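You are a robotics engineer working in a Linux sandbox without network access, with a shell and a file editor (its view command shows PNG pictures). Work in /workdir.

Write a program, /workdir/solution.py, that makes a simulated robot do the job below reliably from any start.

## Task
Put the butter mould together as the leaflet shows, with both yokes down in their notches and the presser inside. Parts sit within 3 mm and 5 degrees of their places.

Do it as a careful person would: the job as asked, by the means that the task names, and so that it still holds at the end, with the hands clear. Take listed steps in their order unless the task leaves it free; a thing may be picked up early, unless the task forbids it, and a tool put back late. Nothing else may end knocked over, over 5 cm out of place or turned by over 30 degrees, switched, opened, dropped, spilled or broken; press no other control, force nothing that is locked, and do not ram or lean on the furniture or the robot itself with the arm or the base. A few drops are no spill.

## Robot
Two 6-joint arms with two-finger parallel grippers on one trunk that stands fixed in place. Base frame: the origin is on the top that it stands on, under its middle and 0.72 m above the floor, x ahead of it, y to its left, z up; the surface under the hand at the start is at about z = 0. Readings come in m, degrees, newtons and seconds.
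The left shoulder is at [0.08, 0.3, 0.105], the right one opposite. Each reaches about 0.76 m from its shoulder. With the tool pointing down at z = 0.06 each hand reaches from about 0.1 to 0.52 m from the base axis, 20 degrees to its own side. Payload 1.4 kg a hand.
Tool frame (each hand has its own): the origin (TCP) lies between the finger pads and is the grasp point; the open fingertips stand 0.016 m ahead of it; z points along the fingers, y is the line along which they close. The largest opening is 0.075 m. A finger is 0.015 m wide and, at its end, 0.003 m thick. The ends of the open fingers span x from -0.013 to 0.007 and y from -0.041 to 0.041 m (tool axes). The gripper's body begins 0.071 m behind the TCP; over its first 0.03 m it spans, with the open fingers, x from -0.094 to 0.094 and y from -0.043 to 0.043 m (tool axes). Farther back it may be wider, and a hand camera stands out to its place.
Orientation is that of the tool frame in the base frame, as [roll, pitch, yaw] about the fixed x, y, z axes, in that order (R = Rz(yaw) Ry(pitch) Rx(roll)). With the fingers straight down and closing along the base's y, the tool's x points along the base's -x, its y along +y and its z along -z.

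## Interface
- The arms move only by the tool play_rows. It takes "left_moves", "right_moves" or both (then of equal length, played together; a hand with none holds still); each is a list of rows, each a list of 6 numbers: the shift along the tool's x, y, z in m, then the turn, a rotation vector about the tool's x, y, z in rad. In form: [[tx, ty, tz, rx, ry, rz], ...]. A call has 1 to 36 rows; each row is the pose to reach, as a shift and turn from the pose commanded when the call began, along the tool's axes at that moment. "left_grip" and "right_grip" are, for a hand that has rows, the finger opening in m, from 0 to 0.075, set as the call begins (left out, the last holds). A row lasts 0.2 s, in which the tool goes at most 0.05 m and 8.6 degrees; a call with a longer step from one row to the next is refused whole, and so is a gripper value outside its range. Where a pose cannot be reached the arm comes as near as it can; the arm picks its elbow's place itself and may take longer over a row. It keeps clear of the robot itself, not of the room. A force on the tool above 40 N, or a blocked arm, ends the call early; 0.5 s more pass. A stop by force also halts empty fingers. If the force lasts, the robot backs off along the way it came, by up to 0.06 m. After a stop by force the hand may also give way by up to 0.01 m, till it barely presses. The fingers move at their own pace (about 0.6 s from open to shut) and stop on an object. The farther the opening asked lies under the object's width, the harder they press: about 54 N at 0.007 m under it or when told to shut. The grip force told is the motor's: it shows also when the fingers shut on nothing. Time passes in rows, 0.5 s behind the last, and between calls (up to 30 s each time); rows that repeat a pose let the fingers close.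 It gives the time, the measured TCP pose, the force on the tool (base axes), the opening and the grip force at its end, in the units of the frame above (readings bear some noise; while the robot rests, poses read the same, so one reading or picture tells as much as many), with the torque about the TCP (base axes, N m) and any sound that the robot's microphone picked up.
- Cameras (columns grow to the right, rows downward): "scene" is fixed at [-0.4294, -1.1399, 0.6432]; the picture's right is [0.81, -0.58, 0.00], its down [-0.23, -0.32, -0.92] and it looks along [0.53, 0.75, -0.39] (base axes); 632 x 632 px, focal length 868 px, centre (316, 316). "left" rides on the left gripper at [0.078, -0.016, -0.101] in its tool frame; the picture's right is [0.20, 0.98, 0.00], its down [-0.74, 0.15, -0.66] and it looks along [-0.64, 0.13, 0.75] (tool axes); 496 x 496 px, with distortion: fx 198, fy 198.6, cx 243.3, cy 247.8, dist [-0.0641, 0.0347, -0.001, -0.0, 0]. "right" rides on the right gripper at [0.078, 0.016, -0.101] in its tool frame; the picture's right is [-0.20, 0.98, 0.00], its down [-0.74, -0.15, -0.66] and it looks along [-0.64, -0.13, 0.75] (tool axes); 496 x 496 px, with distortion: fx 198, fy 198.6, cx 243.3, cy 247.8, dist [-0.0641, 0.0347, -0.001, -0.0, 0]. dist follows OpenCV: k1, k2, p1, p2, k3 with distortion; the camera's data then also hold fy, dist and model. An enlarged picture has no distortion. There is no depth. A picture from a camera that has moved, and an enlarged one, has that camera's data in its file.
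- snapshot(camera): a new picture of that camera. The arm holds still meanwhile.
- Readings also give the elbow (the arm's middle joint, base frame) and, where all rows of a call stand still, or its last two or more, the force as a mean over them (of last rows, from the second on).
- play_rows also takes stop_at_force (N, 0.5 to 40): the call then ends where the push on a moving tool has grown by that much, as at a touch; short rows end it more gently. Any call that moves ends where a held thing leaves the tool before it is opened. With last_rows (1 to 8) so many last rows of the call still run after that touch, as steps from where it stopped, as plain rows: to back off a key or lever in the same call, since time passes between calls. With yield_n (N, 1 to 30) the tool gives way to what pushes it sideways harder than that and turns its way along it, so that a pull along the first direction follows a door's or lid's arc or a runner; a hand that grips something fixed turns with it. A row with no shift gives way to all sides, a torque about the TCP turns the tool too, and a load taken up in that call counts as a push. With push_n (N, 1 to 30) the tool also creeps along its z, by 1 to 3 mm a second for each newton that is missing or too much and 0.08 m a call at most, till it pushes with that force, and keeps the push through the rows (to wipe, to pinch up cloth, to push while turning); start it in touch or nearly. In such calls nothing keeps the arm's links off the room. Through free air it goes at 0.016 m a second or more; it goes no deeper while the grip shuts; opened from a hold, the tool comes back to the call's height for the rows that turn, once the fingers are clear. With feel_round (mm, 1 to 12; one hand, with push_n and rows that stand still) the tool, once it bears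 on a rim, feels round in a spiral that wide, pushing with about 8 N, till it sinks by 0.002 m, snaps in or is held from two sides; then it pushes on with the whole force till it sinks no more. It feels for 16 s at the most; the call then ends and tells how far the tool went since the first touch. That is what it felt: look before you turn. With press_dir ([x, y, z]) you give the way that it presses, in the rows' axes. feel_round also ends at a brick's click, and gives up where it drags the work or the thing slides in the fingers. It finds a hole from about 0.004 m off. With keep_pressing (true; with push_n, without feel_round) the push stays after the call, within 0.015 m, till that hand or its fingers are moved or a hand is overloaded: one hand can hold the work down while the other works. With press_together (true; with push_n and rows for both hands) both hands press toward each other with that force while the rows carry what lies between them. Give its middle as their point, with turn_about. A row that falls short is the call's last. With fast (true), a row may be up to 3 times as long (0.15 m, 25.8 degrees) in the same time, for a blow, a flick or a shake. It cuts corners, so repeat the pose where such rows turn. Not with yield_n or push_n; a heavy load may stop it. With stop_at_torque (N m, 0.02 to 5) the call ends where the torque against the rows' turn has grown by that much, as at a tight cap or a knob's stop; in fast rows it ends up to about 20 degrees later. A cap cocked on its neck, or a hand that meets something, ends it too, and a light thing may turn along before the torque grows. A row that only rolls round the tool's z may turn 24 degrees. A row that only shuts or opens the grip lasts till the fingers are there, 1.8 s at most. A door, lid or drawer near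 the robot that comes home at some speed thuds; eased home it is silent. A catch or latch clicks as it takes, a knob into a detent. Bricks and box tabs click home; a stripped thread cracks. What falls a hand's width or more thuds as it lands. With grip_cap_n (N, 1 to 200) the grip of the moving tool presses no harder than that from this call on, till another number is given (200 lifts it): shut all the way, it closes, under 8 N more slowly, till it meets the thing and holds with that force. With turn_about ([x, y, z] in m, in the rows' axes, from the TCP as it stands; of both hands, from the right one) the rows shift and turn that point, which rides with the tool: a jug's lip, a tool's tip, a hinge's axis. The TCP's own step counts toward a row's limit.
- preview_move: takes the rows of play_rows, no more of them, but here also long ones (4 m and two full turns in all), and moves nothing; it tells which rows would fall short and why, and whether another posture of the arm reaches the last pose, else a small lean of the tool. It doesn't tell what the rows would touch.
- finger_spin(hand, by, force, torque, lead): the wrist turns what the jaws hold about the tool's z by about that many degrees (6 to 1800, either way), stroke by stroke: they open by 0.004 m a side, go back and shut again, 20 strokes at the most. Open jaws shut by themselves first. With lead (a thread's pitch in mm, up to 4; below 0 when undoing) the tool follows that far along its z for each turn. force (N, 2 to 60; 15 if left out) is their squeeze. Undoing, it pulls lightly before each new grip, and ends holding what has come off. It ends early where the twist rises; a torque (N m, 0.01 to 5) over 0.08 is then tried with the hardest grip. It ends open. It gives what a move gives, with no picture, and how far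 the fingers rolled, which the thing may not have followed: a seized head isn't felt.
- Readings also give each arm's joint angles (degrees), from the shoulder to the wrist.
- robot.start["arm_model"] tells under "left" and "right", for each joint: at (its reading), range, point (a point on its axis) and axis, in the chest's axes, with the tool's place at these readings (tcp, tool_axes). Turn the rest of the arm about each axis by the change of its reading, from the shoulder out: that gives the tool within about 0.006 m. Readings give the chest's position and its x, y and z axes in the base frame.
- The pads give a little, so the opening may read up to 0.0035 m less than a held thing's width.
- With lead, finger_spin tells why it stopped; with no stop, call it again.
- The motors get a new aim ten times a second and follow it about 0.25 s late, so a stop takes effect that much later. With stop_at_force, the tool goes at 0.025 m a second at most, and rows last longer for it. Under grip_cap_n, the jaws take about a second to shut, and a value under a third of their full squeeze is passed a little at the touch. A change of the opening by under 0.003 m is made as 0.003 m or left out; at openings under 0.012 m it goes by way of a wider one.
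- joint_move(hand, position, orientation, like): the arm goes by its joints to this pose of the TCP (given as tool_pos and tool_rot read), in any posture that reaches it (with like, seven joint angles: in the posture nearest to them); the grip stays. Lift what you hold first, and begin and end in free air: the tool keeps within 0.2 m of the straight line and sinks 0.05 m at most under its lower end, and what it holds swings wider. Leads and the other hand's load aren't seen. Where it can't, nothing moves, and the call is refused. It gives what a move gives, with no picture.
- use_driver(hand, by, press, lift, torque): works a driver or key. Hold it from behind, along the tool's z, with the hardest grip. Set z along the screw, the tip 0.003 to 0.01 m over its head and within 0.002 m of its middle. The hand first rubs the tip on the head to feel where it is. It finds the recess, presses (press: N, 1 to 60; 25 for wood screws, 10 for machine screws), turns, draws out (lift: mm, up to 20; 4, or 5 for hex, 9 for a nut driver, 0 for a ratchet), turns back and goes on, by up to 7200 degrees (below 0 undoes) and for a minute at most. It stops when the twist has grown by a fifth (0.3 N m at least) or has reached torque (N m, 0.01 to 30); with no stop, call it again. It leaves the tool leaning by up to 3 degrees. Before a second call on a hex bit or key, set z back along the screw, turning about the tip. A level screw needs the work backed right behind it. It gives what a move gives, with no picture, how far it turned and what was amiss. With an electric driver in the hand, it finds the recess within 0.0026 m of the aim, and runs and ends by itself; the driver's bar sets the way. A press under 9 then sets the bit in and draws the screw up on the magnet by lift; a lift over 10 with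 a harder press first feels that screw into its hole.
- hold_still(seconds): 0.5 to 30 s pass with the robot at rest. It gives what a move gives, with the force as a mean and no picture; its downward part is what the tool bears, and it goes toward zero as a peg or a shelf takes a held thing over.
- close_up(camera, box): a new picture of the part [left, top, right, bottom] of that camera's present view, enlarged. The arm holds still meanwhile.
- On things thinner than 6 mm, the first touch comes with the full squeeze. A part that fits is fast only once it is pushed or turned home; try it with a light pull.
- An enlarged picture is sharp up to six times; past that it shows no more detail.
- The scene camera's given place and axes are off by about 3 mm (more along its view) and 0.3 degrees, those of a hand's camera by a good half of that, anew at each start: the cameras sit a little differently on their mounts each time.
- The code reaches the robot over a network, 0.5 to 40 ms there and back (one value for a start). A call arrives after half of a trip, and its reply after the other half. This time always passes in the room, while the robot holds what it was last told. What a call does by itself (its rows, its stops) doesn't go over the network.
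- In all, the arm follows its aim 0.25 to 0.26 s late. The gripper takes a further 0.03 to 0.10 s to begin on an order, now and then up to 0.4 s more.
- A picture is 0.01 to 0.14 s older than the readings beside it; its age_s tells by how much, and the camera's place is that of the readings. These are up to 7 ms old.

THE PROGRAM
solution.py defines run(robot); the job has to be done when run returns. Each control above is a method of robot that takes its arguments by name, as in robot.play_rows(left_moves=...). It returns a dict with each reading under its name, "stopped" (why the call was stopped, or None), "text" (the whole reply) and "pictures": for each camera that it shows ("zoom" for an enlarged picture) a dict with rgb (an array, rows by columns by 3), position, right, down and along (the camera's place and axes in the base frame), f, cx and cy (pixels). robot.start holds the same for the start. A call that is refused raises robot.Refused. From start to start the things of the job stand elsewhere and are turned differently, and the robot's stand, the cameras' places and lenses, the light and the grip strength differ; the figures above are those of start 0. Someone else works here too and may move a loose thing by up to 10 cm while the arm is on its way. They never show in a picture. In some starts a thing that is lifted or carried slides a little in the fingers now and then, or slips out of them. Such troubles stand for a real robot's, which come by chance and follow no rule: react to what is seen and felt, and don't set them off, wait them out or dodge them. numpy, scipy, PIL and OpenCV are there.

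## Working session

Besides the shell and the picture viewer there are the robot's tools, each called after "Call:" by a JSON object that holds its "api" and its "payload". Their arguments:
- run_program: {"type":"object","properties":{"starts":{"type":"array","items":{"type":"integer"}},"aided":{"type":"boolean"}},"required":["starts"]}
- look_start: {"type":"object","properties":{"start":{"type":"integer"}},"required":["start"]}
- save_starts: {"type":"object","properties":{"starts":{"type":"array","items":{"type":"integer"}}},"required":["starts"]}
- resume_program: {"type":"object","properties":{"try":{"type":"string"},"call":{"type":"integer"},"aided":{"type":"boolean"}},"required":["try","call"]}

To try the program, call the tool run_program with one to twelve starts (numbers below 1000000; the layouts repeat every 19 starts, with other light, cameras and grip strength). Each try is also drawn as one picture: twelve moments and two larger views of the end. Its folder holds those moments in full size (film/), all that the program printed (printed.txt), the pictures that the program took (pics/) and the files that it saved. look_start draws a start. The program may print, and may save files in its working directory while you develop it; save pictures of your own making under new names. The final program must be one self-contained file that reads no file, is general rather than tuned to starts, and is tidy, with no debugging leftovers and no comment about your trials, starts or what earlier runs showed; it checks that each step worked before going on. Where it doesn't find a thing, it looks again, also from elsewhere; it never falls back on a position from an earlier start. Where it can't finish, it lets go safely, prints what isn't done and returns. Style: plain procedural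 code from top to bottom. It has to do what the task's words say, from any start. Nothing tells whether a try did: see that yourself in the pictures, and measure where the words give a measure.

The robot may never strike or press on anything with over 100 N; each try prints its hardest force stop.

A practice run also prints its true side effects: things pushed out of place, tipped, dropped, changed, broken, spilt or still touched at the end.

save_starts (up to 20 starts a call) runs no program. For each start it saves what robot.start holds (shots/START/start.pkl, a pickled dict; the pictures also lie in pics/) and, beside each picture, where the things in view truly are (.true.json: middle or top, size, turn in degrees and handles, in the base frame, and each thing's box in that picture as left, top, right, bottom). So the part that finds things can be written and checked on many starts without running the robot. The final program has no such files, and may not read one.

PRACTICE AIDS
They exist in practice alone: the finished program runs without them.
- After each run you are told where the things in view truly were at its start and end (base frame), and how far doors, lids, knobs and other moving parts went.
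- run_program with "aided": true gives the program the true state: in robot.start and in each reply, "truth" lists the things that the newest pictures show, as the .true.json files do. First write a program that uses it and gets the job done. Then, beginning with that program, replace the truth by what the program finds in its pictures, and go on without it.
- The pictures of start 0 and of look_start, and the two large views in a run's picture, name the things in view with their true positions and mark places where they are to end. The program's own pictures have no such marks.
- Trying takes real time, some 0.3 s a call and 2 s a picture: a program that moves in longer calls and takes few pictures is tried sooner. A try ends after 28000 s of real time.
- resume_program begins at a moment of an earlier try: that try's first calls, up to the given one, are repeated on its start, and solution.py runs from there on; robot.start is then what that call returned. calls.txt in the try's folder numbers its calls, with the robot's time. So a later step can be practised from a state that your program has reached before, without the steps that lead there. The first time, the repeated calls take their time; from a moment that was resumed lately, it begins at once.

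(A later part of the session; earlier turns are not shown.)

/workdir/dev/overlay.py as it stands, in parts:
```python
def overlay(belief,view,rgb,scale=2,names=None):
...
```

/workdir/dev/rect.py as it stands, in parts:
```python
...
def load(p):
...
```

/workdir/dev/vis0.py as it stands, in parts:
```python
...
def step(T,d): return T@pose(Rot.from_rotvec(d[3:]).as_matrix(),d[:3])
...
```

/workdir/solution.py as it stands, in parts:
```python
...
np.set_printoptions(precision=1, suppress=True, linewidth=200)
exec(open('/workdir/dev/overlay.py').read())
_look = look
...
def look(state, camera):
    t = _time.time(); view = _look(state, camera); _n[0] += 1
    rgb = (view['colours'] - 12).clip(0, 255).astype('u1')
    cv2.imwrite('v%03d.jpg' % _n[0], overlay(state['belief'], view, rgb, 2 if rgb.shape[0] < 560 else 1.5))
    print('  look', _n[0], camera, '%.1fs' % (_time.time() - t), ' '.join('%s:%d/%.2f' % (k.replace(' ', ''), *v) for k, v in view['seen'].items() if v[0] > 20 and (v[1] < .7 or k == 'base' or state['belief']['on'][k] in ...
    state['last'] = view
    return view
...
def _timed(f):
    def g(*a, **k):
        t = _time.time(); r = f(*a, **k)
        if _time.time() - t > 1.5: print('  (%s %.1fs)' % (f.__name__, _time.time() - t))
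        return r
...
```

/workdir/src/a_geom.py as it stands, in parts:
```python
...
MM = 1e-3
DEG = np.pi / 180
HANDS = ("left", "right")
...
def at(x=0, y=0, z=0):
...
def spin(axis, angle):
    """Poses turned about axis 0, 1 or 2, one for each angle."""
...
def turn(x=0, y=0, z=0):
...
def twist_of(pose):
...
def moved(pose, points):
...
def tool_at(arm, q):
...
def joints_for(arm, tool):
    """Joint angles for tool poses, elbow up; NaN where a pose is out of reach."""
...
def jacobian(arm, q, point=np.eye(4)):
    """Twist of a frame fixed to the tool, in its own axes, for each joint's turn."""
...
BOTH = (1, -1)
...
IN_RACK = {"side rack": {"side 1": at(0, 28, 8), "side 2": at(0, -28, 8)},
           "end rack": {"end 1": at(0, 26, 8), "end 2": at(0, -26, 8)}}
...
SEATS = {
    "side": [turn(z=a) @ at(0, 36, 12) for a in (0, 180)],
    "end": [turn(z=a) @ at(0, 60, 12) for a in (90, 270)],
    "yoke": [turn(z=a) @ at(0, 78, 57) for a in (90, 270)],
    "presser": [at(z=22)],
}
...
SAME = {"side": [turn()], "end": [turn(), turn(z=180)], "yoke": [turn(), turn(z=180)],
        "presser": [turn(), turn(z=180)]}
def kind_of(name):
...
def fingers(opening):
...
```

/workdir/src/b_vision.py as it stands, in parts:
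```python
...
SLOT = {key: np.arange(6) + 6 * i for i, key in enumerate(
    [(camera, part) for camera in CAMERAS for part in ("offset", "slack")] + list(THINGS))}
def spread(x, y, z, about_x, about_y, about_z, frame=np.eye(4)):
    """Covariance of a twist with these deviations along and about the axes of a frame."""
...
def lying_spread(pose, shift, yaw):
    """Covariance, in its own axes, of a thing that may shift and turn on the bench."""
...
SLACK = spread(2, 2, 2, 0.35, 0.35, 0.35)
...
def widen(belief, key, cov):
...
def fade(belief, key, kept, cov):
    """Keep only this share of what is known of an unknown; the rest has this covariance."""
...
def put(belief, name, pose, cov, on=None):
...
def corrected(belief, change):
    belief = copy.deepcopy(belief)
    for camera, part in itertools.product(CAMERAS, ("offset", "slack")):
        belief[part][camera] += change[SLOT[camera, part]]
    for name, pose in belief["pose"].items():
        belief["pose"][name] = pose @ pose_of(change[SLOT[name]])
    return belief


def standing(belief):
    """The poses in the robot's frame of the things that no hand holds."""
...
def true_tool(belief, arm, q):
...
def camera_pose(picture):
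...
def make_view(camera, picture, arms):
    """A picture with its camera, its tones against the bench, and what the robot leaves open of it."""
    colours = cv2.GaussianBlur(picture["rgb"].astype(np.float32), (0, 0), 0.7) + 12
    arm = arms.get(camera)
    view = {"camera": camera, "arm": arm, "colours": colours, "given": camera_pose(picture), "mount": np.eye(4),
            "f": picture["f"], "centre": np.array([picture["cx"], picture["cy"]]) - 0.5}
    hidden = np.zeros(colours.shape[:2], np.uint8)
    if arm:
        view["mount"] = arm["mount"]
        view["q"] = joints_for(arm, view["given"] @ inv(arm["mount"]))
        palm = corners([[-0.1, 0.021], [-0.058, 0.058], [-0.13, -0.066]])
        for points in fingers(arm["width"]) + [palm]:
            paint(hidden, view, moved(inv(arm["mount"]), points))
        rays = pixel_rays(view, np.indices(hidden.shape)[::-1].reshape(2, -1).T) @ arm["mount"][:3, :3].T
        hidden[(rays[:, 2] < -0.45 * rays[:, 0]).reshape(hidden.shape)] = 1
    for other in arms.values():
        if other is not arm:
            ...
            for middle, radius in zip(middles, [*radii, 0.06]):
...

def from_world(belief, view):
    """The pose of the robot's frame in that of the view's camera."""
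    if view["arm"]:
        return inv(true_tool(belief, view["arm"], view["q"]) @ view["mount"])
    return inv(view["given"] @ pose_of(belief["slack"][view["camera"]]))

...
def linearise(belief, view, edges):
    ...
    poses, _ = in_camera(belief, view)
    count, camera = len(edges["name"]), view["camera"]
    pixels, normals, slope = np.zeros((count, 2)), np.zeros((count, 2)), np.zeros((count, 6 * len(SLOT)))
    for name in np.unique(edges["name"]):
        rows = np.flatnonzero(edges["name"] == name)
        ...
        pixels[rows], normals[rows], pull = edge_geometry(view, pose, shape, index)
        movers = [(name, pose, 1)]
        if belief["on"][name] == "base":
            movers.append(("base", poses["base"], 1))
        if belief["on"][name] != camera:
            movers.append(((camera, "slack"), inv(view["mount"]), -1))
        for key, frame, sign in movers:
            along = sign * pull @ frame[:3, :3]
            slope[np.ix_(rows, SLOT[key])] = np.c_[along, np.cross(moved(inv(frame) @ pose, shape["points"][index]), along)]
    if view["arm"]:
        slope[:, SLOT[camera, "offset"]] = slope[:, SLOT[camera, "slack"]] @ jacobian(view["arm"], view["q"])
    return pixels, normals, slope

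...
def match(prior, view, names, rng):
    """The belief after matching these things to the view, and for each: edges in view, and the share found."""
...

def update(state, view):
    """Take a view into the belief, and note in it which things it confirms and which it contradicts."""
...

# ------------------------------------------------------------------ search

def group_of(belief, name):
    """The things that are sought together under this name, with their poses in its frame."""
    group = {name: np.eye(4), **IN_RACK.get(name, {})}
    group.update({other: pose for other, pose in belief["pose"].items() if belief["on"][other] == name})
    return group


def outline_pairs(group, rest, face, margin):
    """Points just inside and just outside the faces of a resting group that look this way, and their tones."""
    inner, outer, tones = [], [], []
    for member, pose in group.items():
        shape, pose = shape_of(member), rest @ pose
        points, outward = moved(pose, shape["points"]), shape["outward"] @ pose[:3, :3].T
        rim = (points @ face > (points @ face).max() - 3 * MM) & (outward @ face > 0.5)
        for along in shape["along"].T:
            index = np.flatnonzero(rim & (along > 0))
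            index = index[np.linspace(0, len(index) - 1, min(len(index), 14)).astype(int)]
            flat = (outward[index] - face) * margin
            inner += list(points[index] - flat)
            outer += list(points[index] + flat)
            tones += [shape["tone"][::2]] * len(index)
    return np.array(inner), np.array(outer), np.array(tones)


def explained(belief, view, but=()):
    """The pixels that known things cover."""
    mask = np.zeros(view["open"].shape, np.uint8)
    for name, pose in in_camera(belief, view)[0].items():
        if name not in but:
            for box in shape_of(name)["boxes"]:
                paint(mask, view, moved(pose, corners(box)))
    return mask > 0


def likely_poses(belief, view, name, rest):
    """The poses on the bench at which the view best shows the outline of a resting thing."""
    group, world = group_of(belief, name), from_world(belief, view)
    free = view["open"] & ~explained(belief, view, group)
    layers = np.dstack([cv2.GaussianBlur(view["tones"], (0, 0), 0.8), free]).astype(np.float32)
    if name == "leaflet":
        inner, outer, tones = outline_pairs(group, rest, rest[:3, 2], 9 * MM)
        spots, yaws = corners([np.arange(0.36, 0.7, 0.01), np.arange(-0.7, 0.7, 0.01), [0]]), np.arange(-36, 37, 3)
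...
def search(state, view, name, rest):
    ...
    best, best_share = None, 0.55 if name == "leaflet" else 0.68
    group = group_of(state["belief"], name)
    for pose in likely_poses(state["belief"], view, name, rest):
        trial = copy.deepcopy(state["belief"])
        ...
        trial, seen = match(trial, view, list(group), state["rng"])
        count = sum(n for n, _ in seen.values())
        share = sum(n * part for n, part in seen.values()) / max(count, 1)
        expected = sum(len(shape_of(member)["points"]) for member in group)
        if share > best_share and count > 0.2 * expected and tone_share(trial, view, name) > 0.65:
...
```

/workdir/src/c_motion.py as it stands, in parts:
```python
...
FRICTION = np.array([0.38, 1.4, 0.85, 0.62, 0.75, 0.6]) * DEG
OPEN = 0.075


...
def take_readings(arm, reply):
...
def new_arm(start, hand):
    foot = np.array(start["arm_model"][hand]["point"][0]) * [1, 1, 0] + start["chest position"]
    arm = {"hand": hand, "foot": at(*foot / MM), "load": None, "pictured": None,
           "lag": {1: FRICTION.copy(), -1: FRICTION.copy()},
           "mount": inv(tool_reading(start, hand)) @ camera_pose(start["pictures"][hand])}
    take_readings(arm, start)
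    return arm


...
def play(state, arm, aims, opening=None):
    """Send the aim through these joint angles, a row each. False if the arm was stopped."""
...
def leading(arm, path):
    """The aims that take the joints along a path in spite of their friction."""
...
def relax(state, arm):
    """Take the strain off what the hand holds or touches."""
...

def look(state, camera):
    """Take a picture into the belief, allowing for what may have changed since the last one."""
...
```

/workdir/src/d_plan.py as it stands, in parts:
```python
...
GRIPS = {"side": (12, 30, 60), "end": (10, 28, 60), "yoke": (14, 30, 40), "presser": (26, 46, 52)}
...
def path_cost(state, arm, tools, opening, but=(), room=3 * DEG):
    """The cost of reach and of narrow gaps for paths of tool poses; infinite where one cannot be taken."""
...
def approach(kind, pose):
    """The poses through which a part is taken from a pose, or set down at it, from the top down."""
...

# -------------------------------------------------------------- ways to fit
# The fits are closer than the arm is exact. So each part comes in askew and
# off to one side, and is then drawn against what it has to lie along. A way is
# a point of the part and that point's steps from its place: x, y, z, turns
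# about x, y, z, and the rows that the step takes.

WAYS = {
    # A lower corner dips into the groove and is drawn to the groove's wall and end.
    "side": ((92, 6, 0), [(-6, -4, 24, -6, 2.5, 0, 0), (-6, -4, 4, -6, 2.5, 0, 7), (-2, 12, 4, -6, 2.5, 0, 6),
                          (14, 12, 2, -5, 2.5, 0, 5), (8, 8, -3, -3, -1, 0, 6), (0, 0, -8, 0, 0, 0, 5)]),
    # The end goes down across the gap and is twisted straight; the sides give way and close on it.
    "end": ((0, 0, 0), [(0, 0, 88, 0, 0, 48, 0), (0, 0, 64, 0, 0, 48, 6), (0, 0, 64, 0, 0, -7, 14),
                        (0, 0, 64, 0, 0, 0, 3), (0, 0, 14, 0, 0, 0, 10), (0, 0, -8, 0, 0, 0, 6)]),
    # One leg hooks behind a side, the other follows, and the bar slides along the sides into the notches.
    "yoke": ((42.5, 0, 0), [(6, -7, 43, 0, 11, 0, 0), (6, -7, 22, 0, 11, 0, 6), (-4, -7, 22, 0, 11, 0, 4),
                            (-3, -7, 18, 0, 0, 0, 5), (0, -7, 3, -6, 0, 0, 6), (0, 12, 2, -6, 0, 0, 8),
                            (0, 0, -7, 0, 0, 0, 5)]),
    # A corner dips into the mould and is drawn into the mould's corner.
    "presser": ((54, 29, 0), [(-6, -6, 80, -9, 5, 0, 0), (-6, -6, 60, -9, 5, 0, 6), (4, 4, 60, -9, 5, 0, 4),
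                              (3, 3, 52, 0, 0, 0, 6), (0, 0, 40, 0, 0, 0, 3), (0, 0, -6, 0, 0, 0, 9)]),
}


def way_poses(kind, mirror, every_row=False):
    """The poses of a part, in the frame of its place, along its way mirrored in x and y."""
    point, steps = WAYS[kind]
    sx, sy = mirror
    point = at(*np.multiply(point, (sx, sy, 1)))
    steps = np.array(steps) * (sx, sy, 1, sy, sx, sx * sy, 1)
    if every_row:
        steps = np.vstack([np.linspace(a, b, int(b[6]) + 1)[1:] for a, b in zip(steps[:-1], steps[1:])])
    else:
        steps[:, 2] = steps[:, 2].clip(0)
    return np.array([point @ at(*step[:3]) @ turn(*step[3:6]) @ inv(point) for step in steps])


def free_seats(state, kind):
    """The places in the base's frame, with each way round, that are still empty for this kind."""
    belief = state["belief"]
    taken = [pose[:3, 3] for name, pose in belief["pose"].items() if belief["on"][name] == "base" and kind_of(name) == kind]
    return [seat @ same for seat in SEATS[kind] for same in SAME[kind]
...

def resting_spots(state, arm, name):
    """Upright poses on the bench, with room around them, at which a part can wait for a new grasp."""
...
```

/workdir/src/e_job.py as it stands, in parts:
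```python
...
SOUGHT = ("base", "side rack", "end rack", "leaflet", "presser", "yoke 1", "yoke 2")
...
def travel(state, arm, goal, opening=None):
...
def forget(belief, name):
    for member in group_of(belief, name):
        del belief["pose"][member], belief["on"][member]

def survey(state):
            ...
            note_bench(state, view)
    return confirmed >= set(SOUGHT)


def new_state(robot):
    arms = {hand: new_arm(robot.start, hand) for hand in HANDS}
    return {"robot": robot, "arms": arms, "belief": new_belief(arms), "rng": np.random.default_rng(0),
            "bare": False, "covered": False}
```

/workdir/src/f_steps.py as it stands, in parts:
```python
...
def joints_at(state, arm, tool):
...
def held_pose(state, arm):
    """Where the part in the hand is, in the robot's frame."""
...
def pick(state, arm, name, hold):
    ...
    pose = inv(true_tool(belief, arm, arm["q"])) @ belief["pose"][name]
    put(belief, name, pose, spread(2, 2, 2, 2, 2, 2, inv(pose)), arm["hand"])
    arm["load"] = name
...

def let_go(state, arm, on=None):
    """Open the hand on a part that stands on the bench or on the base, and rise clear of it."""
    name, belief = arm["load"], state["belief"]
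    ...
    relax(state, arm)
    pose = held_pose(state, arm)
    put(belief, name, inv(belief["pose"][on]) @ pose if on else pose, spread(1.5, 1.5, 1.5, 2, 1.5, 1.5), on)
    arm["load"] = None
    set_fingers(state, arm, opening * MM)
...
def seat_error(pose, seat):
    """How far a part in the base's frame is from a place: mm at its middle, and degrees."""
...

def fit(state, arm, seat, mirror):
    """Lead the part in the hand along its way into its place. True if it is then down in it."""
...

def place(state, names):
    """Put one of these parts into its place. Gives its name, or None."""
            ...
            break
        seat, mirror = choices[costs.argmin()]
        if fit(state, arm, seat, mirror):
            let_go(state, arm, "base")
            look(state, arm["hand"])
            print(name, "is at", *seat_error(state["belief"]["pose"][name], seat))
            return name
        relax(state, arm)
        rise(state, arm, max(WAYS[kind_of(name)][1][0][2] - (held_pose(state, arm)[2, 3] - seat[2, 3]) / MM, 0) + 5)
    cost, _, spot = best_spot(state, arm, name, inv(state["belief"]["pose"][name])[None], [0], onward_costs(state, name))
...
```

View /workdir/dev/a.png

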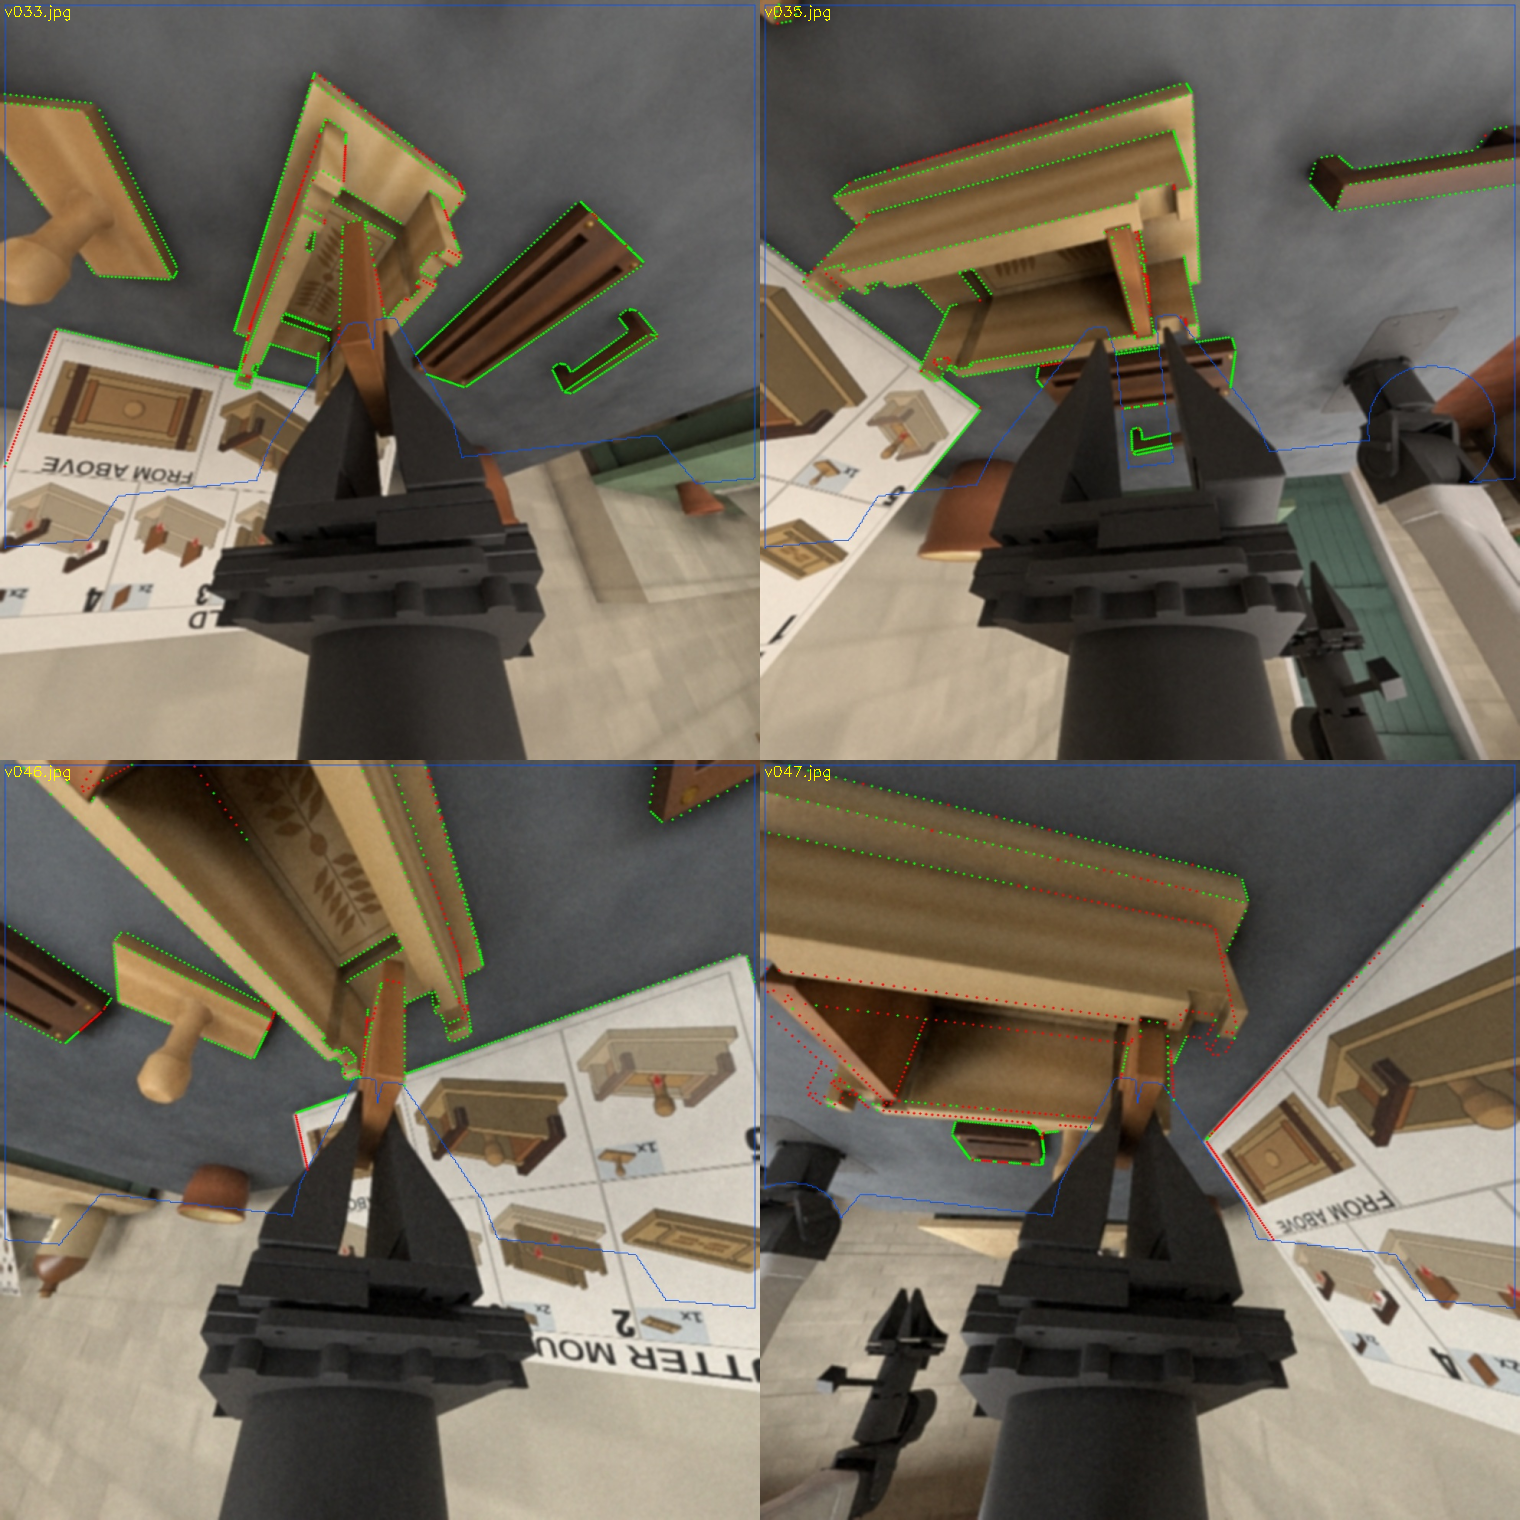

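```bash
cd /workdir && python3 - <<'EOF'
def sub(p,a,b,n=1):
    s=open(p).read(); assert s.count(a)>=1,(p,a); open(p,'w').write(s.replace(a,b))
V='src/b_vision.py'
sub(V,'''    view = {"camera": camera, "arm": arm, "colours": colours, "given": camera_pose(picture), "mount": np.eye(4),
''','''    view = {"camera": camera, "arms": copy.deepcopy(arms), "colours": colours, "given": camera_pose(picture),
''')
sub(V,'''        view["mount"] = arm["mount"]
        view["q"] = joints_for(arm, view["given"] @ inv(arm["mount"]))
''','''        view["arms"][camera]["q"] = joints_for(arm, view["given"] @ inv(arm["mount"]))
''')
sub(V,'''    if view["arm"]:
        return inv(true_tool(belief, view["arm"], view["q"]) @ view["mount"])
''','''    arm = view["arms"].get(view["camera"])
    if arm:
        return inv(true_tool(belief, arm, arm["q"]) @ arm["mount"])
''')
sub(V,'''    for name, pose in belief["pose"].items():
        if belief["on"][name] == view["camera"]:
            poses[name] = inv(view["mount"]) @ pose
    return poses''','''    for arm in view["arms"].values():
        if arm["load"]:
            poses[arm["load"]] = world @ true_tool(belief, arm, arm["q"]) @ belief["pose"][arm["load"]]
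    return poses''')
sub(V,'''        movers = [(name, pose, 1)]
        if belief["on"][name] == "base":
            movers.append(("base", poses["base"], 1))
        if belief["on"][name] != camera:
            movers.append(((camera, "slack"), inv(view["mount"]), -1))
        for key, frame, sign in movers:
            along = sign * pull @ frame[:3, :3]
            slope[np.ix_(rows, SLOT[key])] = np.c_[along, np.cross(moved(inv(frame) @ pose, shape["points"][index]), along)]
    if view["arm"]:
        slope[:, SLOT[camera, "offset"]] = slope[:, SLOT[camera, "slack"]] @ jacobian(view["arm"], view["q"])
''','''        movers = [(name, pose, 1), ((camera, "slack"), carrier, -1)]
        on = belief["on"][name]
        if on:
            movers.append(((on, "slack") if on in HANDS else on, pose @ inv(belief["pose"][name]), 1))
        for key, frame, sign in movers:
            along = sign * pull @ frame[:3, :3]
            lever = moved(inv(frame) @ pose, shape["points"][index])
            slope[np.ix_(rows, SLOT[key])] += np.c_[along, np.cross(lever, along)]
    for hand, arm in view["arms"].items():
        slope[:, SLOT[hand, "offset"]] = slope[:, SLOT[hand, "slack"]] @ jacobian(arm, arm["q"])
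''')
sub(V,'''    count, camera = len(edges["name"]), view["camera"]
''','''    count, camera = len(edges["name"]), view["camera"]
    carrier = inv(view["arms"][camera]["mount"]) if camera in HANDS else np.eye(4)
''')
s=open(V).read(); i=s.index('def update(state, view):'); j=s.index('# ------------------------------------------------------------------ search')
s=s[:i]+'''def group_of(belief, name):
    """The things that go together under this name, with their poses in its frame."""
    return {name: np.eye(4), **{other: pose for other, pose in belief["pose"].items() if belief["on"][other] == name}}


def tally(seen, names):
    """How many edge samples of these things are in view, and the share of them found."""
    count = sum(seen[name][0] for name in names)
    return count, sum(seen[name][0] * seen[name][1] for name in names) / max(count, 1)


def loosened(belief, names):
    """The belief with room for these things to have been pushed, or to have slid in the fingers."""
    belief = copy.deepcopy(belief)
    for name in names:
        pose, on = belief["pose"][name], belief["on"][name]
        if on in HANDS:
            widen(belief, name, spread(5, 0.5, 5, 1.5, 7, 1.5, inv(pose)))
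        else:
            widen(belief, name, spread(2, 2, 4, 2, 2, 1) if on else lying_spread(pose, 10, 6))
    return belief


def update(state, view):
    """Take a view into the belief, and note in it which things it confirms and which it contradicts."""
    prior = state["belief"]
    names = [name for name in prior["pose"] if name != "leaflet" or not state["surveyed"]]

    def below(share):
        counts = {name: tally(seen, group_of(prior, name)) for name in names}
        return [name for name, (count, found) in counts.items() if count > 15 and found < share]

    belief, seen = match(prior, view, names, state["rng"])
    doubtful = [name for name in below(0.72) if "rack" not in name and name != "leaflet"]
    if doubtful:
        loose = loosened(prior, doubtful)
        other, again = match(loose, view, names, state["rng"])
        if tally(again, doubtful)[1] > tally(seen, doubtful)[1] + 0.1:
            prior, belief, seen = loose, other, again
    astray = {member for name in below(0.5) for member in group_of(prior, name)}
    if astray:
        belief, again = match(prior, view, [name for name in names if name not in astray], state["rng"])
        seen.update(again)
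    state["belief"] = belief
    view["seen"] = seen
    view["confirms"] = {name for name in names if name not in astray and seen[name][0] >= 25}
    view["denies"] = {name for name in astray if seen[name][0] >= 40}


'''+s[j:]
i=s.index('def group_of(belief, name):\n    """The things that are sought'); j=s.index('def outline_pairs')
s=s[:i]+s[j:]
s=s.replace('''def likely_poses(belief, view, name, rest):
    """The poses on the bench at which the view best shows the outline of a resting thing."""
    group, world = group_of(belief, name), from_world(belief, view)
''','''def likely_poses(belief, view, group, rest):
    """The poses on the bench at which the view best shows the outline of a resting group of things."""
    world = from_world(belief, view)
''').replace('''    if name == "leaflet":
        inner, outer''','''    if "leaflet" in group:
        inner, outer''').replace('''    group = group_of(state["belief"], name)
    for pose in likely_poses(state["belief"], view, name, rest):''','''    group = {**group_of(state["belief"], name), **IN_RACK.get(name, {})}
    for pose in likely_poses(state["belief"], view, group, rest):''').replace('''        count = sum(n for n, _ in seen.values())
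        share = sum(n * part for n, part in seen.values()) / max(count, 1)
''','''        count, share = tally(seen, group)
''')
open(V,'w').write(s)

M='src/c_motion.py'
sub(M,'''OPEN = 0.075
''','''STIFFNESS = np.array([80, 80, 80, 10, 10, 10])
OPEN = 0.075
''')
s=open(M).read(); i=s.index('def look(state, camera):')
s=s[:i]+'''def pressing(arm, q, point):
    """How far the joints have to be led for each newton that a point fixed to the tool presses down."""
    return -(tool_at(arm, q) @ point)[2, :3] @ jacobian(arm, q, point)[:3] / STIFFNESS


def frame_around(state, camera, spot):
    """The part of a camera's picture that shows the surroundings of a spot, or else all of it."""
    lens, arm = state["lenses"][camera], state["arms"].get(camera)
    size = np.array(lens["rgb"].shape[1::-1])
    if spot is not None:
        pose = true_tool(state["belief"], arm, arm["q"]) @ arm["mount"] if arm else camera_pose(lens)
        x, y, depth = moved(inv(pose), spot[None])[0]
        half = min(0.16 * lens["f"] / max(depth, 0.01), size.min() / 2)
        middle = (np.array([x, y]) * lens["f"] / max(depth, 0.01) + [lens["cx"], lens["cy"]]).clip(half, size - half)
        return [int(v) for v in (*middle - half, *middle + half)]
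    return [0, 0, int(size[0]), int(size[1])]


def look(state, camera, spot=None):
    """Take a picture into the belief, allowing for what may have changed since the last one."""
    belief = state["belief"]
    picture = state["robot"].close_up(camera=camera, box=frame_around(state, camera, spot))["pictures"]["zoom"]
    for hand, arm in state["arms"].items():
        kept = np.exp(-0.005 - norm(arm["q"] - arm["pictured"]) / (60 * DEG))
        belief["slack"][hand] *= kept
        fade(belief, (hand, "slack"), kept, SLACK)
        arm["pictured"] = arm["q"]
    for name, pose in belief["pose"].items():
        if belief["on"][name] in HANDS:
            widen(belief, name, spread(0.4, 0.15, 0.4, 0.2, 0.4, 0.2, inv(pose)))
        elif belief["on"][name]:
            widen(belief, name, spread(0.1, 0.1, 0.1, 0.3, 0.05, 0.05))
        elif "rack" not in name:
            widen(belief, name, lying_spread(pose, 0.3, 0.2))
    view = make_view(camera, picture, state["arms"])
    update(state, view)
    return view
'''
s=s.replace('"load": None, "pictured": None,','"load": None,').replace('''    take_readings(arm, start)
''','''    take_readings(arm, start)
    arm["pictured"] = arm["q"]
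''')
open(M,'w').write(s)

P='src/d_plan.py'
s=open(P).read(); i=s.index('# -------------------------------------------------------------- ways to fit'); j=s.index('def resting_spots')
s=s[:i]+'''# -------------------------------------------------------------- ways to fit
# The fits are closer than the arm is exact. So each part comes in askew and
# off to one side, and is then drawn against what it has to lie along. A way has
# a point of the part, the mirrorings that it allows, and that point's steps
# from its place: x, y, z, turns about x, y, z, newtons pressed down, and rows.

EITHER_END = [(1, 1), (-1, 1)]
ANY_CORNER = list(itertools.product(BOTH, BOTH))
WAYS = {
    # A lower corner dips into the groove and is drawn to the groove's wall and end.
    "side": ((92, 6, 0), ANY_CORNER, [
        (-6, -4, 22, -6, 2.5, 0, 0, 0), (-6, -4, 11, -6, 2.5, 0, 0, 4), (-6, -4, 8, -6, 2.5, 0, 2, 3),
        (-4, 8, 7, -6, 2.5, 0, 2, 6), (9, 8, 4, -4, 2, 0, 2, 6), (9, 6, 3, -1, 0, 0, 3, 4)]),
    # One edge enters its housing askew and is the hinge for the other; the sides give way and close on it.
    "end": ((33.4, -5, 0), EITHER_END, [
        (-4, 5, 88, 0, 0, 45, 0, 0), (-4, 5, 63, 0, 0, 45, 0, 6), (2, 5, 63, 0, 0, 45, 0, 3),
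        (2, 3, 63, 0, 0, 30, 0, 4), (2, 1, 63, 0, 0, 20, 0, 3), (2, 0, 63, 0, 0, -3, 0, 8),
        (-1, 0, 63, 0, 0, 0, 0, 4), (0, 0, 45, 0, 0, 0, 0, 5)]),
    # One leg hooks behind a side, the other follows, and the bar slides along the sides into the notches.
    "yoke": ((42.5, 0, 0), EITHER_END, [
        (6, -6, 43, 0, 11, 0, 0, 0), (6, -6, 22, 0, 11, 0, 0, 6), (-2.5, -6, 22, 0, 11, 0, 0, 4),
        (-1.5, -6, 18, 0, 0, 0, 0, 5), (0, -6, 8, -6, 0, 0, 2, 6), (0, 6, 6, -6, 0, 0, 2, 8)]),
    # A corner dips into the mould and is drawn into the mould's corner.
    "presser": ((54, 29, 0), ANY_CORNER, [
        (-6, -6, 80, -9, 5, 0, 0, 0), (-6, -6, 61, -9, 5, 0, 1, 6), (3, 3, 60, -9, 5, 0, 1, 4),
        (2, 2, 54, 0, 0, 0, 1, 6), (0, 0, 44, 0, 0, 0, 0, 3)]),
}


def way_of(kind, mirror, every_row=False):
    """The poses of a part in the frame of its place along its mirrored way, and the forces that press it down."""
    point, _, steps = WAYS[kind]
    sx, sy = mirror
    point = at(*np.multiply(point, (sx, sy, 1)))
    steps = np.array(steps) * (sx, sy, 1, sy, sx, sx * sy, 1, 1)
    if every_row:
        steps = np.vstack([np.linspace(a, b, int(b[7]) + 1)[1:] for a, b in zip(steps[:-1], steps[1:])])
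    return np.array([point @ at(*step[:3]) @ turn(*step[3:6]) @ inv(point) for step in steps]), steps[:, 6]


def free_seats(state, kind):
    """The places in the base's frame that are still empty for this kind."""
    belief = state["belief"]
    taken = [pose for name, pose in belief["pose"].items() if belief["on"][name] == "base" and kind_of(name) == kind]
    return [seat for seat in SEATS[kind] if all(norm((seat - pose)[:2, 3]) > 0.02 for pose in taken)]


def fitting_costs(state, arm, name, holds, room=3 * DEG):
    """The choices of place, way round and mirroring for a part, and the cost of each with each grasp."""
    kind, base = kind_of(name), state["belief"]["pose"]["base"]
    choices = list(itertools.product(free_seats(state, kind), SAME[kind], WAYS[kind][1]))
    beside = [name] + (["end 1", "end 2"] if kind == "yoke" else [])
    costs = []
    for seat, same, mirror in choices:
        poses = np.concatenate([base @ seat @ way_of(kind, mirror)[0], approach(kind, base @ seat)]) @ same
        costs.append(path_cost(state, arm, poses @ holds[:, None], (GRIPS[kind][0] + 4) * MM, beside, room))
    return choices, np.array(costs)


'''+s[j:]
open(P,'w').write(s)

E='src/e_job.py'
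sub(E,'''    for member in group_of(belief, name):
''','''    for member in [*group_of(belief, name), *IN_RACK.get(name, {})]:
''')
sub(E,'''    return confirmed >= set(SOUGHT)


def new''','''    state["surveyed"] = True
    return confirmed >= set(SOUGHT)


def new''')
sub(E,'''"bare": False, "covered": False}''','''"lenses": robot.start["pictures"], "bare": False, "covered": False, "surveyed": False}''')

F='src/f_steps.py'
s=open(F).read(); i=s.index('def fit(state'); j=s.index('def place(')
s=s[:i]+'''def lead_along(state, arm, poses, forces):
    """Lead the part in the hand through these poses in the robot's frame, pressing it down with these forces."""
    held = state["belief"]["pose"][arm["load"]]
    path = joints_at(state, arm, poses @ inv(held))
    path = path + np.array([force * pressing(arm, q, held) for q, force in zip(path, forces)])
    return np.isfinite(path).all() and play(state, arm, leading(arm, path))


def levelled(pose, z):
    """A pose stood upright at this height."""
    return at(*pose[:2, 3] / MM, z / MM) @ spin(2, np.arctan2(pose[1, 0], pose[0, 0]))


def press_home(state, arm, floor):
    """Lower the part in the hand straight down from where it is, and rock it gently at the bottom."""
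    for _ in range(6):
        top = held_pose(state, arm)[2, 3]
        if top < floor + 8 * MM:
            break
        heights = np.linspace(top, max(top - 20 * MM, floor + 3 * MM), 7)[1:]
        lead_along(state, arm, np.array([levelled(held_pose(state, arm), z) for z in heights]), np.linspace(0, 1, 6))
        if held_pose(state, arm)[2, 3] > top - 2 * MM:
            break
    pose = held_pose(state, arm)
    rocking = [turn(1.5 * np.sin(a), 1.5 * np.sin(a + 1.6) * (0 < a < 6)) for a in np.linspace(0, 2 * np.pi, 9)]
    lead_along(state, arm, levelled(pose, max(floor, pose[2, 3] - 8 * MM)) @ rocking, np.linspace(3, 8, 9))


def fit(state, arm, seat, same, mirror):
    """Lead the part in the hand along its way into its place. True if it is then down in it."""
    name = arm["load"]
    kind = kind_of(name)
    hover = way_of(kind, mirror)[0][0]
    point = same @ at(*np.multiply(WAYS[kind][0], (*mirror, 1)))

    def hovering():
        return state["belief"]["pose"]["base"] @ seat @ hover @ same @ inv(state["belief"]["pose"][name])

    if not travel(state, arm, joints_at(state, arm, hovering())):
        return False
    look(state, "scene", held_pose(state, arm)[:3, 3])
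    for _ in range(3):
        look(state, arm["hand"])
        before = arm["q"]
        settle(state, arm, hovering(), state["belief"]["pose"][name] @ point, (1.5, 1, 3, 1, 0.7, 0.4))
        if norm(arm["q"] - before) < 1.5 * DEG:
            break
    poses, forces = way_of(kind, mirror, True)
    lead_along(state, arm, state["belief"]["pose"]["base"] @ seat @ poses @ same, forces)
    press_home(state, arm, seat[2, 3])
    relax(state, arm)
    belief = state["belief"]
    widen(belief, "base", lying_spread(belief["pose"]["base"], 5, 3))
    widen(belief, name, spread(1, 0.2, 1, 0.5, 2, 0.5, inv(belief["pose"][name])))
    look(state, arm["hand"])
    look(state, "scene", held_pose(state, arm)[:3, 3])
    shift, lean = seat_error(inv(state["belief"]["pose"]["base"]) @ held_pose(state, arm), seat @ same)
    print(name, "fit", shift, lean)
    return norm(shift[:2]) < 4 and abs(shift[2]) < 3 and abs(lean[1]) < 2.5


'''+s[j:]
s=s.replace('''        seat, mirror = choices[costs.argmin()]
        if fit(state, arm, seat, mirror):
            let_go(state, arm, "base")
            look(state, arm["hand"])
            print(name, "is at", *seat_error(state["belief"]["pose"][name], seat))''','''        seat, same, mirror = choices[costs.argmin()]
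        if fit(state, arm, seat, same, mirror):
            let_go(state, arm, seat @ same)
            look(state, arm["hand"])
            look(state, "scene", state["belief"]["pose"]["base"][:3, 3])
            print(name, "is at", *seat_error(state["belief"]["pose"][name], seat @ same))''')
s=s.replace("WAYS[kind_of(name)][1][0][2]","WAYS[kind_of(name)][2][0][2]")
s=s.replace('''def let_go(state, arm, on=None):
    """Open the hand on a part that stands on the bench or on the base, and rise clear of it."""''','''def let_go(state, arm, seat=None):
    """Open the hand on a part that stands on the bench or in this place on the base, and rise clear of it."""''')
s=s.replace('''    pose = held_pose(state, arm)
    put(belief, name, inv(belief["pose"][on]) @ pose if on else pose, spread(1.5, 1.5, 1.5, 2, 1.5, 1.5), on)
''','''    if seat is None:
        put(belief, name, levelled(held_pose(state, arm), 0), lying_spread(np.eye(4), 3, 3))
    else:
        put(belief, name, seat, spread(0.5, 0.5, 1.5, 1.2, 1, 0.4), "base")
''')
s=s.replace("spread(2, 2, 2, 2, 2, 2, inv(pose)), arm","spread(1.2, 1.5, 1.2, 1.2, 0.8, 1.2, inv(pose)), arm")
open(F,'w').write(s)
EOF
cat > dev/debug.py <<'EOF'


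# ===== development patch =====
import time as _time, pickle as _pickle
np.set_printoptions(precision=1, suppress=True, linewidth=200)
exec(open('/workdir/dev/overlay.py').read())
_n = [0]; _calls = [0]
class _Counted:
    def __init__(s, r): s.r = r; s.start = r.start; s.Refused = r.Refused; s.truth = None
    def __getattr__(s, k):
        f = getattr(s.r, k)
        def g(**kw):
            _calls[0] += 1; r = f(**kw); s.reply = r
            if r.get('truth'): s.truth = r['truth']
            if r.get('stopped') or 'short' in r['text'] or 'thud' in r['text'] or 'sound' in r['text'].lower(): print('  !!', k, r.get('stopped'), [l for l in r['text'].split('\n') if 'short' in l or 'thud' in l or 'sound' in l.lower()][:2])
            return r
        return g
_new_state = new_state
def new_state(robot): return _new_state(_Counted(robot))
_look = look
def look(state, camera, *a):
    t = _time.time(); view = _look(state, camera, *a); _n[0] += 1
    rgb = (view['colours'] - 12).clip(0, 255).astype('u1')
    cv2.imwrite('v%03d.jpg' % _n[0], overlay(state['belief'], view, rgb, 1.6 if rgb.shape[0] < 560 else 1.25))
    print('  look', _n[0], camera, ' '.join('%s:%d/%.2f' % (k.replace(' ', ''), *v) for k, v in view['seen'].items() if v[0] > 15 and (v[1] < .7 or k == 'base' or state['belief']['on'].get(k) in HANDS)))
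    return view
def dump(state, name):
    _pickle.dump({k: v for k, v in state.items() if k != 'robot'}, open(name + '.pkl', 'wb'))
def undump(robot, path):
    state = _pickle.load(open(path, 'rb')); state['robot'] = _Counted(robot); return state
def show(state):
    for n, T in standing(state['belief']).items():
        print('   ', n, T[:3, 3] * 1e3, Rotation.from_matrix(T[:3, :3]).as_euler('xyz', degrees=True))
_seat = [None]
_fit = fit
def fit(state, arm, seat, same, mirror):
    dump(state, 'fit%03d' % _calls[0]); print(' fit call', _calls[0], arm['hand'], mirror, np.degrees(arm['q']))
    _seat[0] = (seat, same, mirror); b0 = state['belief']['pose']['base']
    r = _fit(state, arm, seat, same, mirror)
    e = twist_of(inv(b0) @ state['belief']['pose']['base']); print('  base moved', e[:2] * 1e3, '%.1f' % np.degrees(e[5]), r)
    _seat[0] = None
    return r
_lead_along = lead_along
STEPWISE = True
def lead_along(state, arm, poses, forces):
    k = kind_of(arm['load'])
    def rep(tag):
        if not _seat[0]: return
        seat, same, (sx, sy) = _seat[0]; p = at(*np.multiply(WAYS[k][0], (sx, sy, 1)))
        e = twist_of(inv(state['belief']['pose']['base'] @ seat @ p) @ held_pose(state, arm) @ same @ p) * (sx, sy, 1, sy, sx, sx * sy)
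        print('     ', tag, e[:3] * 1e3, np.degrees(e[3:]), 'F', state['robot'].reply.get(arm['hand'] + '_wrist_force', ''))
    if STEPWISE and len(poses) == sum(s[7] for s in WAYS[k][2]):
        rep('hover'); i = 0
        held = state["belief"]["pose"][arm["load"]]
        path = joints_at(state, arm, poses @ inv(held))
        aims = leading(arm, path + np.array([force * pressing(arm, q, held) for q, force in zip(path, forces)]))
        for st in WAYS[k][2][1:]:
            play(state, arm, aims[i:i + st[7]]); i += st[7]; rep(st[:7])
        return True
    r = _lead_along(state, arm, poses, forces); rep('led'); return r
def _timed(f):
    def g(*a, **k):
        t = _time.time(); r = f(*a, **k)
        if _time.time() - t > 3: print('  (%s %.1fs)' % (f.__name__, _time.time() - t))
        return r
    return g
choose_grasp = _timed(choose_grasp); route = _timed(route); best_spot = _timed(best_spot)
_settle = settle
def settle(state, arm, tool, point, tol):
    r = _settle(state, arm, tool, point, tol)
    e = twist_of(inv(true_tool(state["belief"], arm, arm["q"]) @ point) @ tool @ point)
    if r > 1.5: print('  settle', e[:3] * 1e3, np.degrees(e[3:]))
    return r
_place = place
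def place(state, names):
    dump(state, 'st%03d' % _calls[0]); return _place(state, names)
EOF
dev/build.sh dev/debug.py
```

```text
1501 solution.py
```

Call:
{"api": "run_program", "payload": {"starts": [1], "aided": true}}

```text
start 1: the program crashed; ended at 323 s after 202 calls; force stops 0; side effects: bm end0 is still touched; picture: runs/010_start1/film.png
truly, at the start (base frame, m): carved mould base middle [0.379, 0.052, 0.011], turned -180.0 degrees; mould side middle [0.345, 0.268, 0.046], turned 0.0 degrees; mould end middle [0.325, -0.184, 0.046], turned -90.0 degrees; mould yoke middle [0.325, 0.373, 0.019], turned -76.0 degrees; mould side middle [0.345, 0.212, 0.046], turned 0.0 degrees; mould end middle [0.325, -0.236, 0.046], turned -90.0 degrees; mould yoke middle [0.148, 0.054, 0.019], turned 87.0 degrees; butter presser middle [0.412, -0.105, 0.05], turned 25.0 degrees; butter crock middle [0.695, -0.46, 0.045], turned -90.0 degrees; leaflet middle [0.669, 0.058, 0.133], turned -88.0 degrees; cream crock middle [0.685, 0.5, 0.075], turned -90.0 degrees
truly, at the end (base frame, m): carved mould base middle [0.379, 0.051, 0.011], turned 179.0 degrees; mould side middle [0.379, 0.087, 0.05], turned -1.0 degrees; mould end middle [0.412, 0.052, 0.126], turned 43.0 degrees; mould yoke middle [0.325, 0.373, 0.019], turned -76.0 degrees; mould side middle [0.378, 0.012, 0.05], turned 179.0 degrees; mould end middle [0.319, 0.052, 0.05], turned -1.0 degrees; mould yoke middle [0.148, 0.054, 0.019], turned 87.0 degrees; butter presser middle [0.412, -0.105, 0.05], turned 25.0 degrees; leaflet middle [0.669, 0.058, 0.133], turned -88.0 degrees
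t
  r = _umath_linalg.det(a, signature=signature)
Traceback (most recent call last):
  File "solution.py", line 1421, in run
    if not place(state, names):
           ~~~~~^^^^^^^^^^^^^^
  File "solution.py", line 1501, in place
    dump(state, 'st%03d' % _calls[0]); return _place(state, names)
                                              ~~~~~~^^^^^^^^^^^^^^
  File "solution.py", line 1399, in place
    if fit(state, arm, seat, same, mirror):
       ~~~^^^^^^^^^^^^^^^^^^^^^^^^^^^^^^^^
  File "solution.py", line 1464, in fit
    r = _fit(state, arm, seat, same, mirror)
  File "solution.py", line 1371, in fit
    lead_along(state, arm, state["belief"]["pose"]["base"] @ seat @ poses @ same, forces)
    ~~~~~~~~~~^^^^^^^^^^^^^^^^^^^^^^^^^^^^^^^^^^^^^^^^^^^^^^^^^^^^^^^^^^^^^^^^^^^^^^^^^^^
  File "solution.py", line 1481, in lead_along
    aims = leading(arm, path + np.array([force * pressing(arm, q, held) for q, force in zip(path, forces)]))
                                                 ~~~~~~~~^^^^^^^^^^^^^^
  File "solution.py", line 850, in pressing
    return -(tool_at(arm, q) @ point)[2, :3] @ jacobian(arm, q, point)[:3] / STIFFNESS
                                               ~~~~~~~~^^^^^^^^^^^^^^^
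  File "solution.py", line 114, in jacobian
    return twist_of(here @ tool_at(arm, q + 1e-5 * np.eye(6)) @ point).T / 1e-5
           ~~~~~~~~^^^^^^^^^^^^^^^^^^^^^^^^^^^^^^^^^^^^^^^^^^^^^^^^^^^
  File "solution.py", line 56, in twist_of
    return np.concatenate([pose[..., :3, 3], Rotation.from_matrix(pose[..., :3, :3]).as_rotvec()], -1)
                                             ~~~~~~~~~~~~~~~~~~~~^^^^^^^^^^^^^^^^^^^
  File "scipy/spatial/transform/_rotation.pyx", line 1159, in scipy.spatial.transform._rotation.Rotation.from_matrix
numpy.linalg.LinAlgError: SVD did not converge
```

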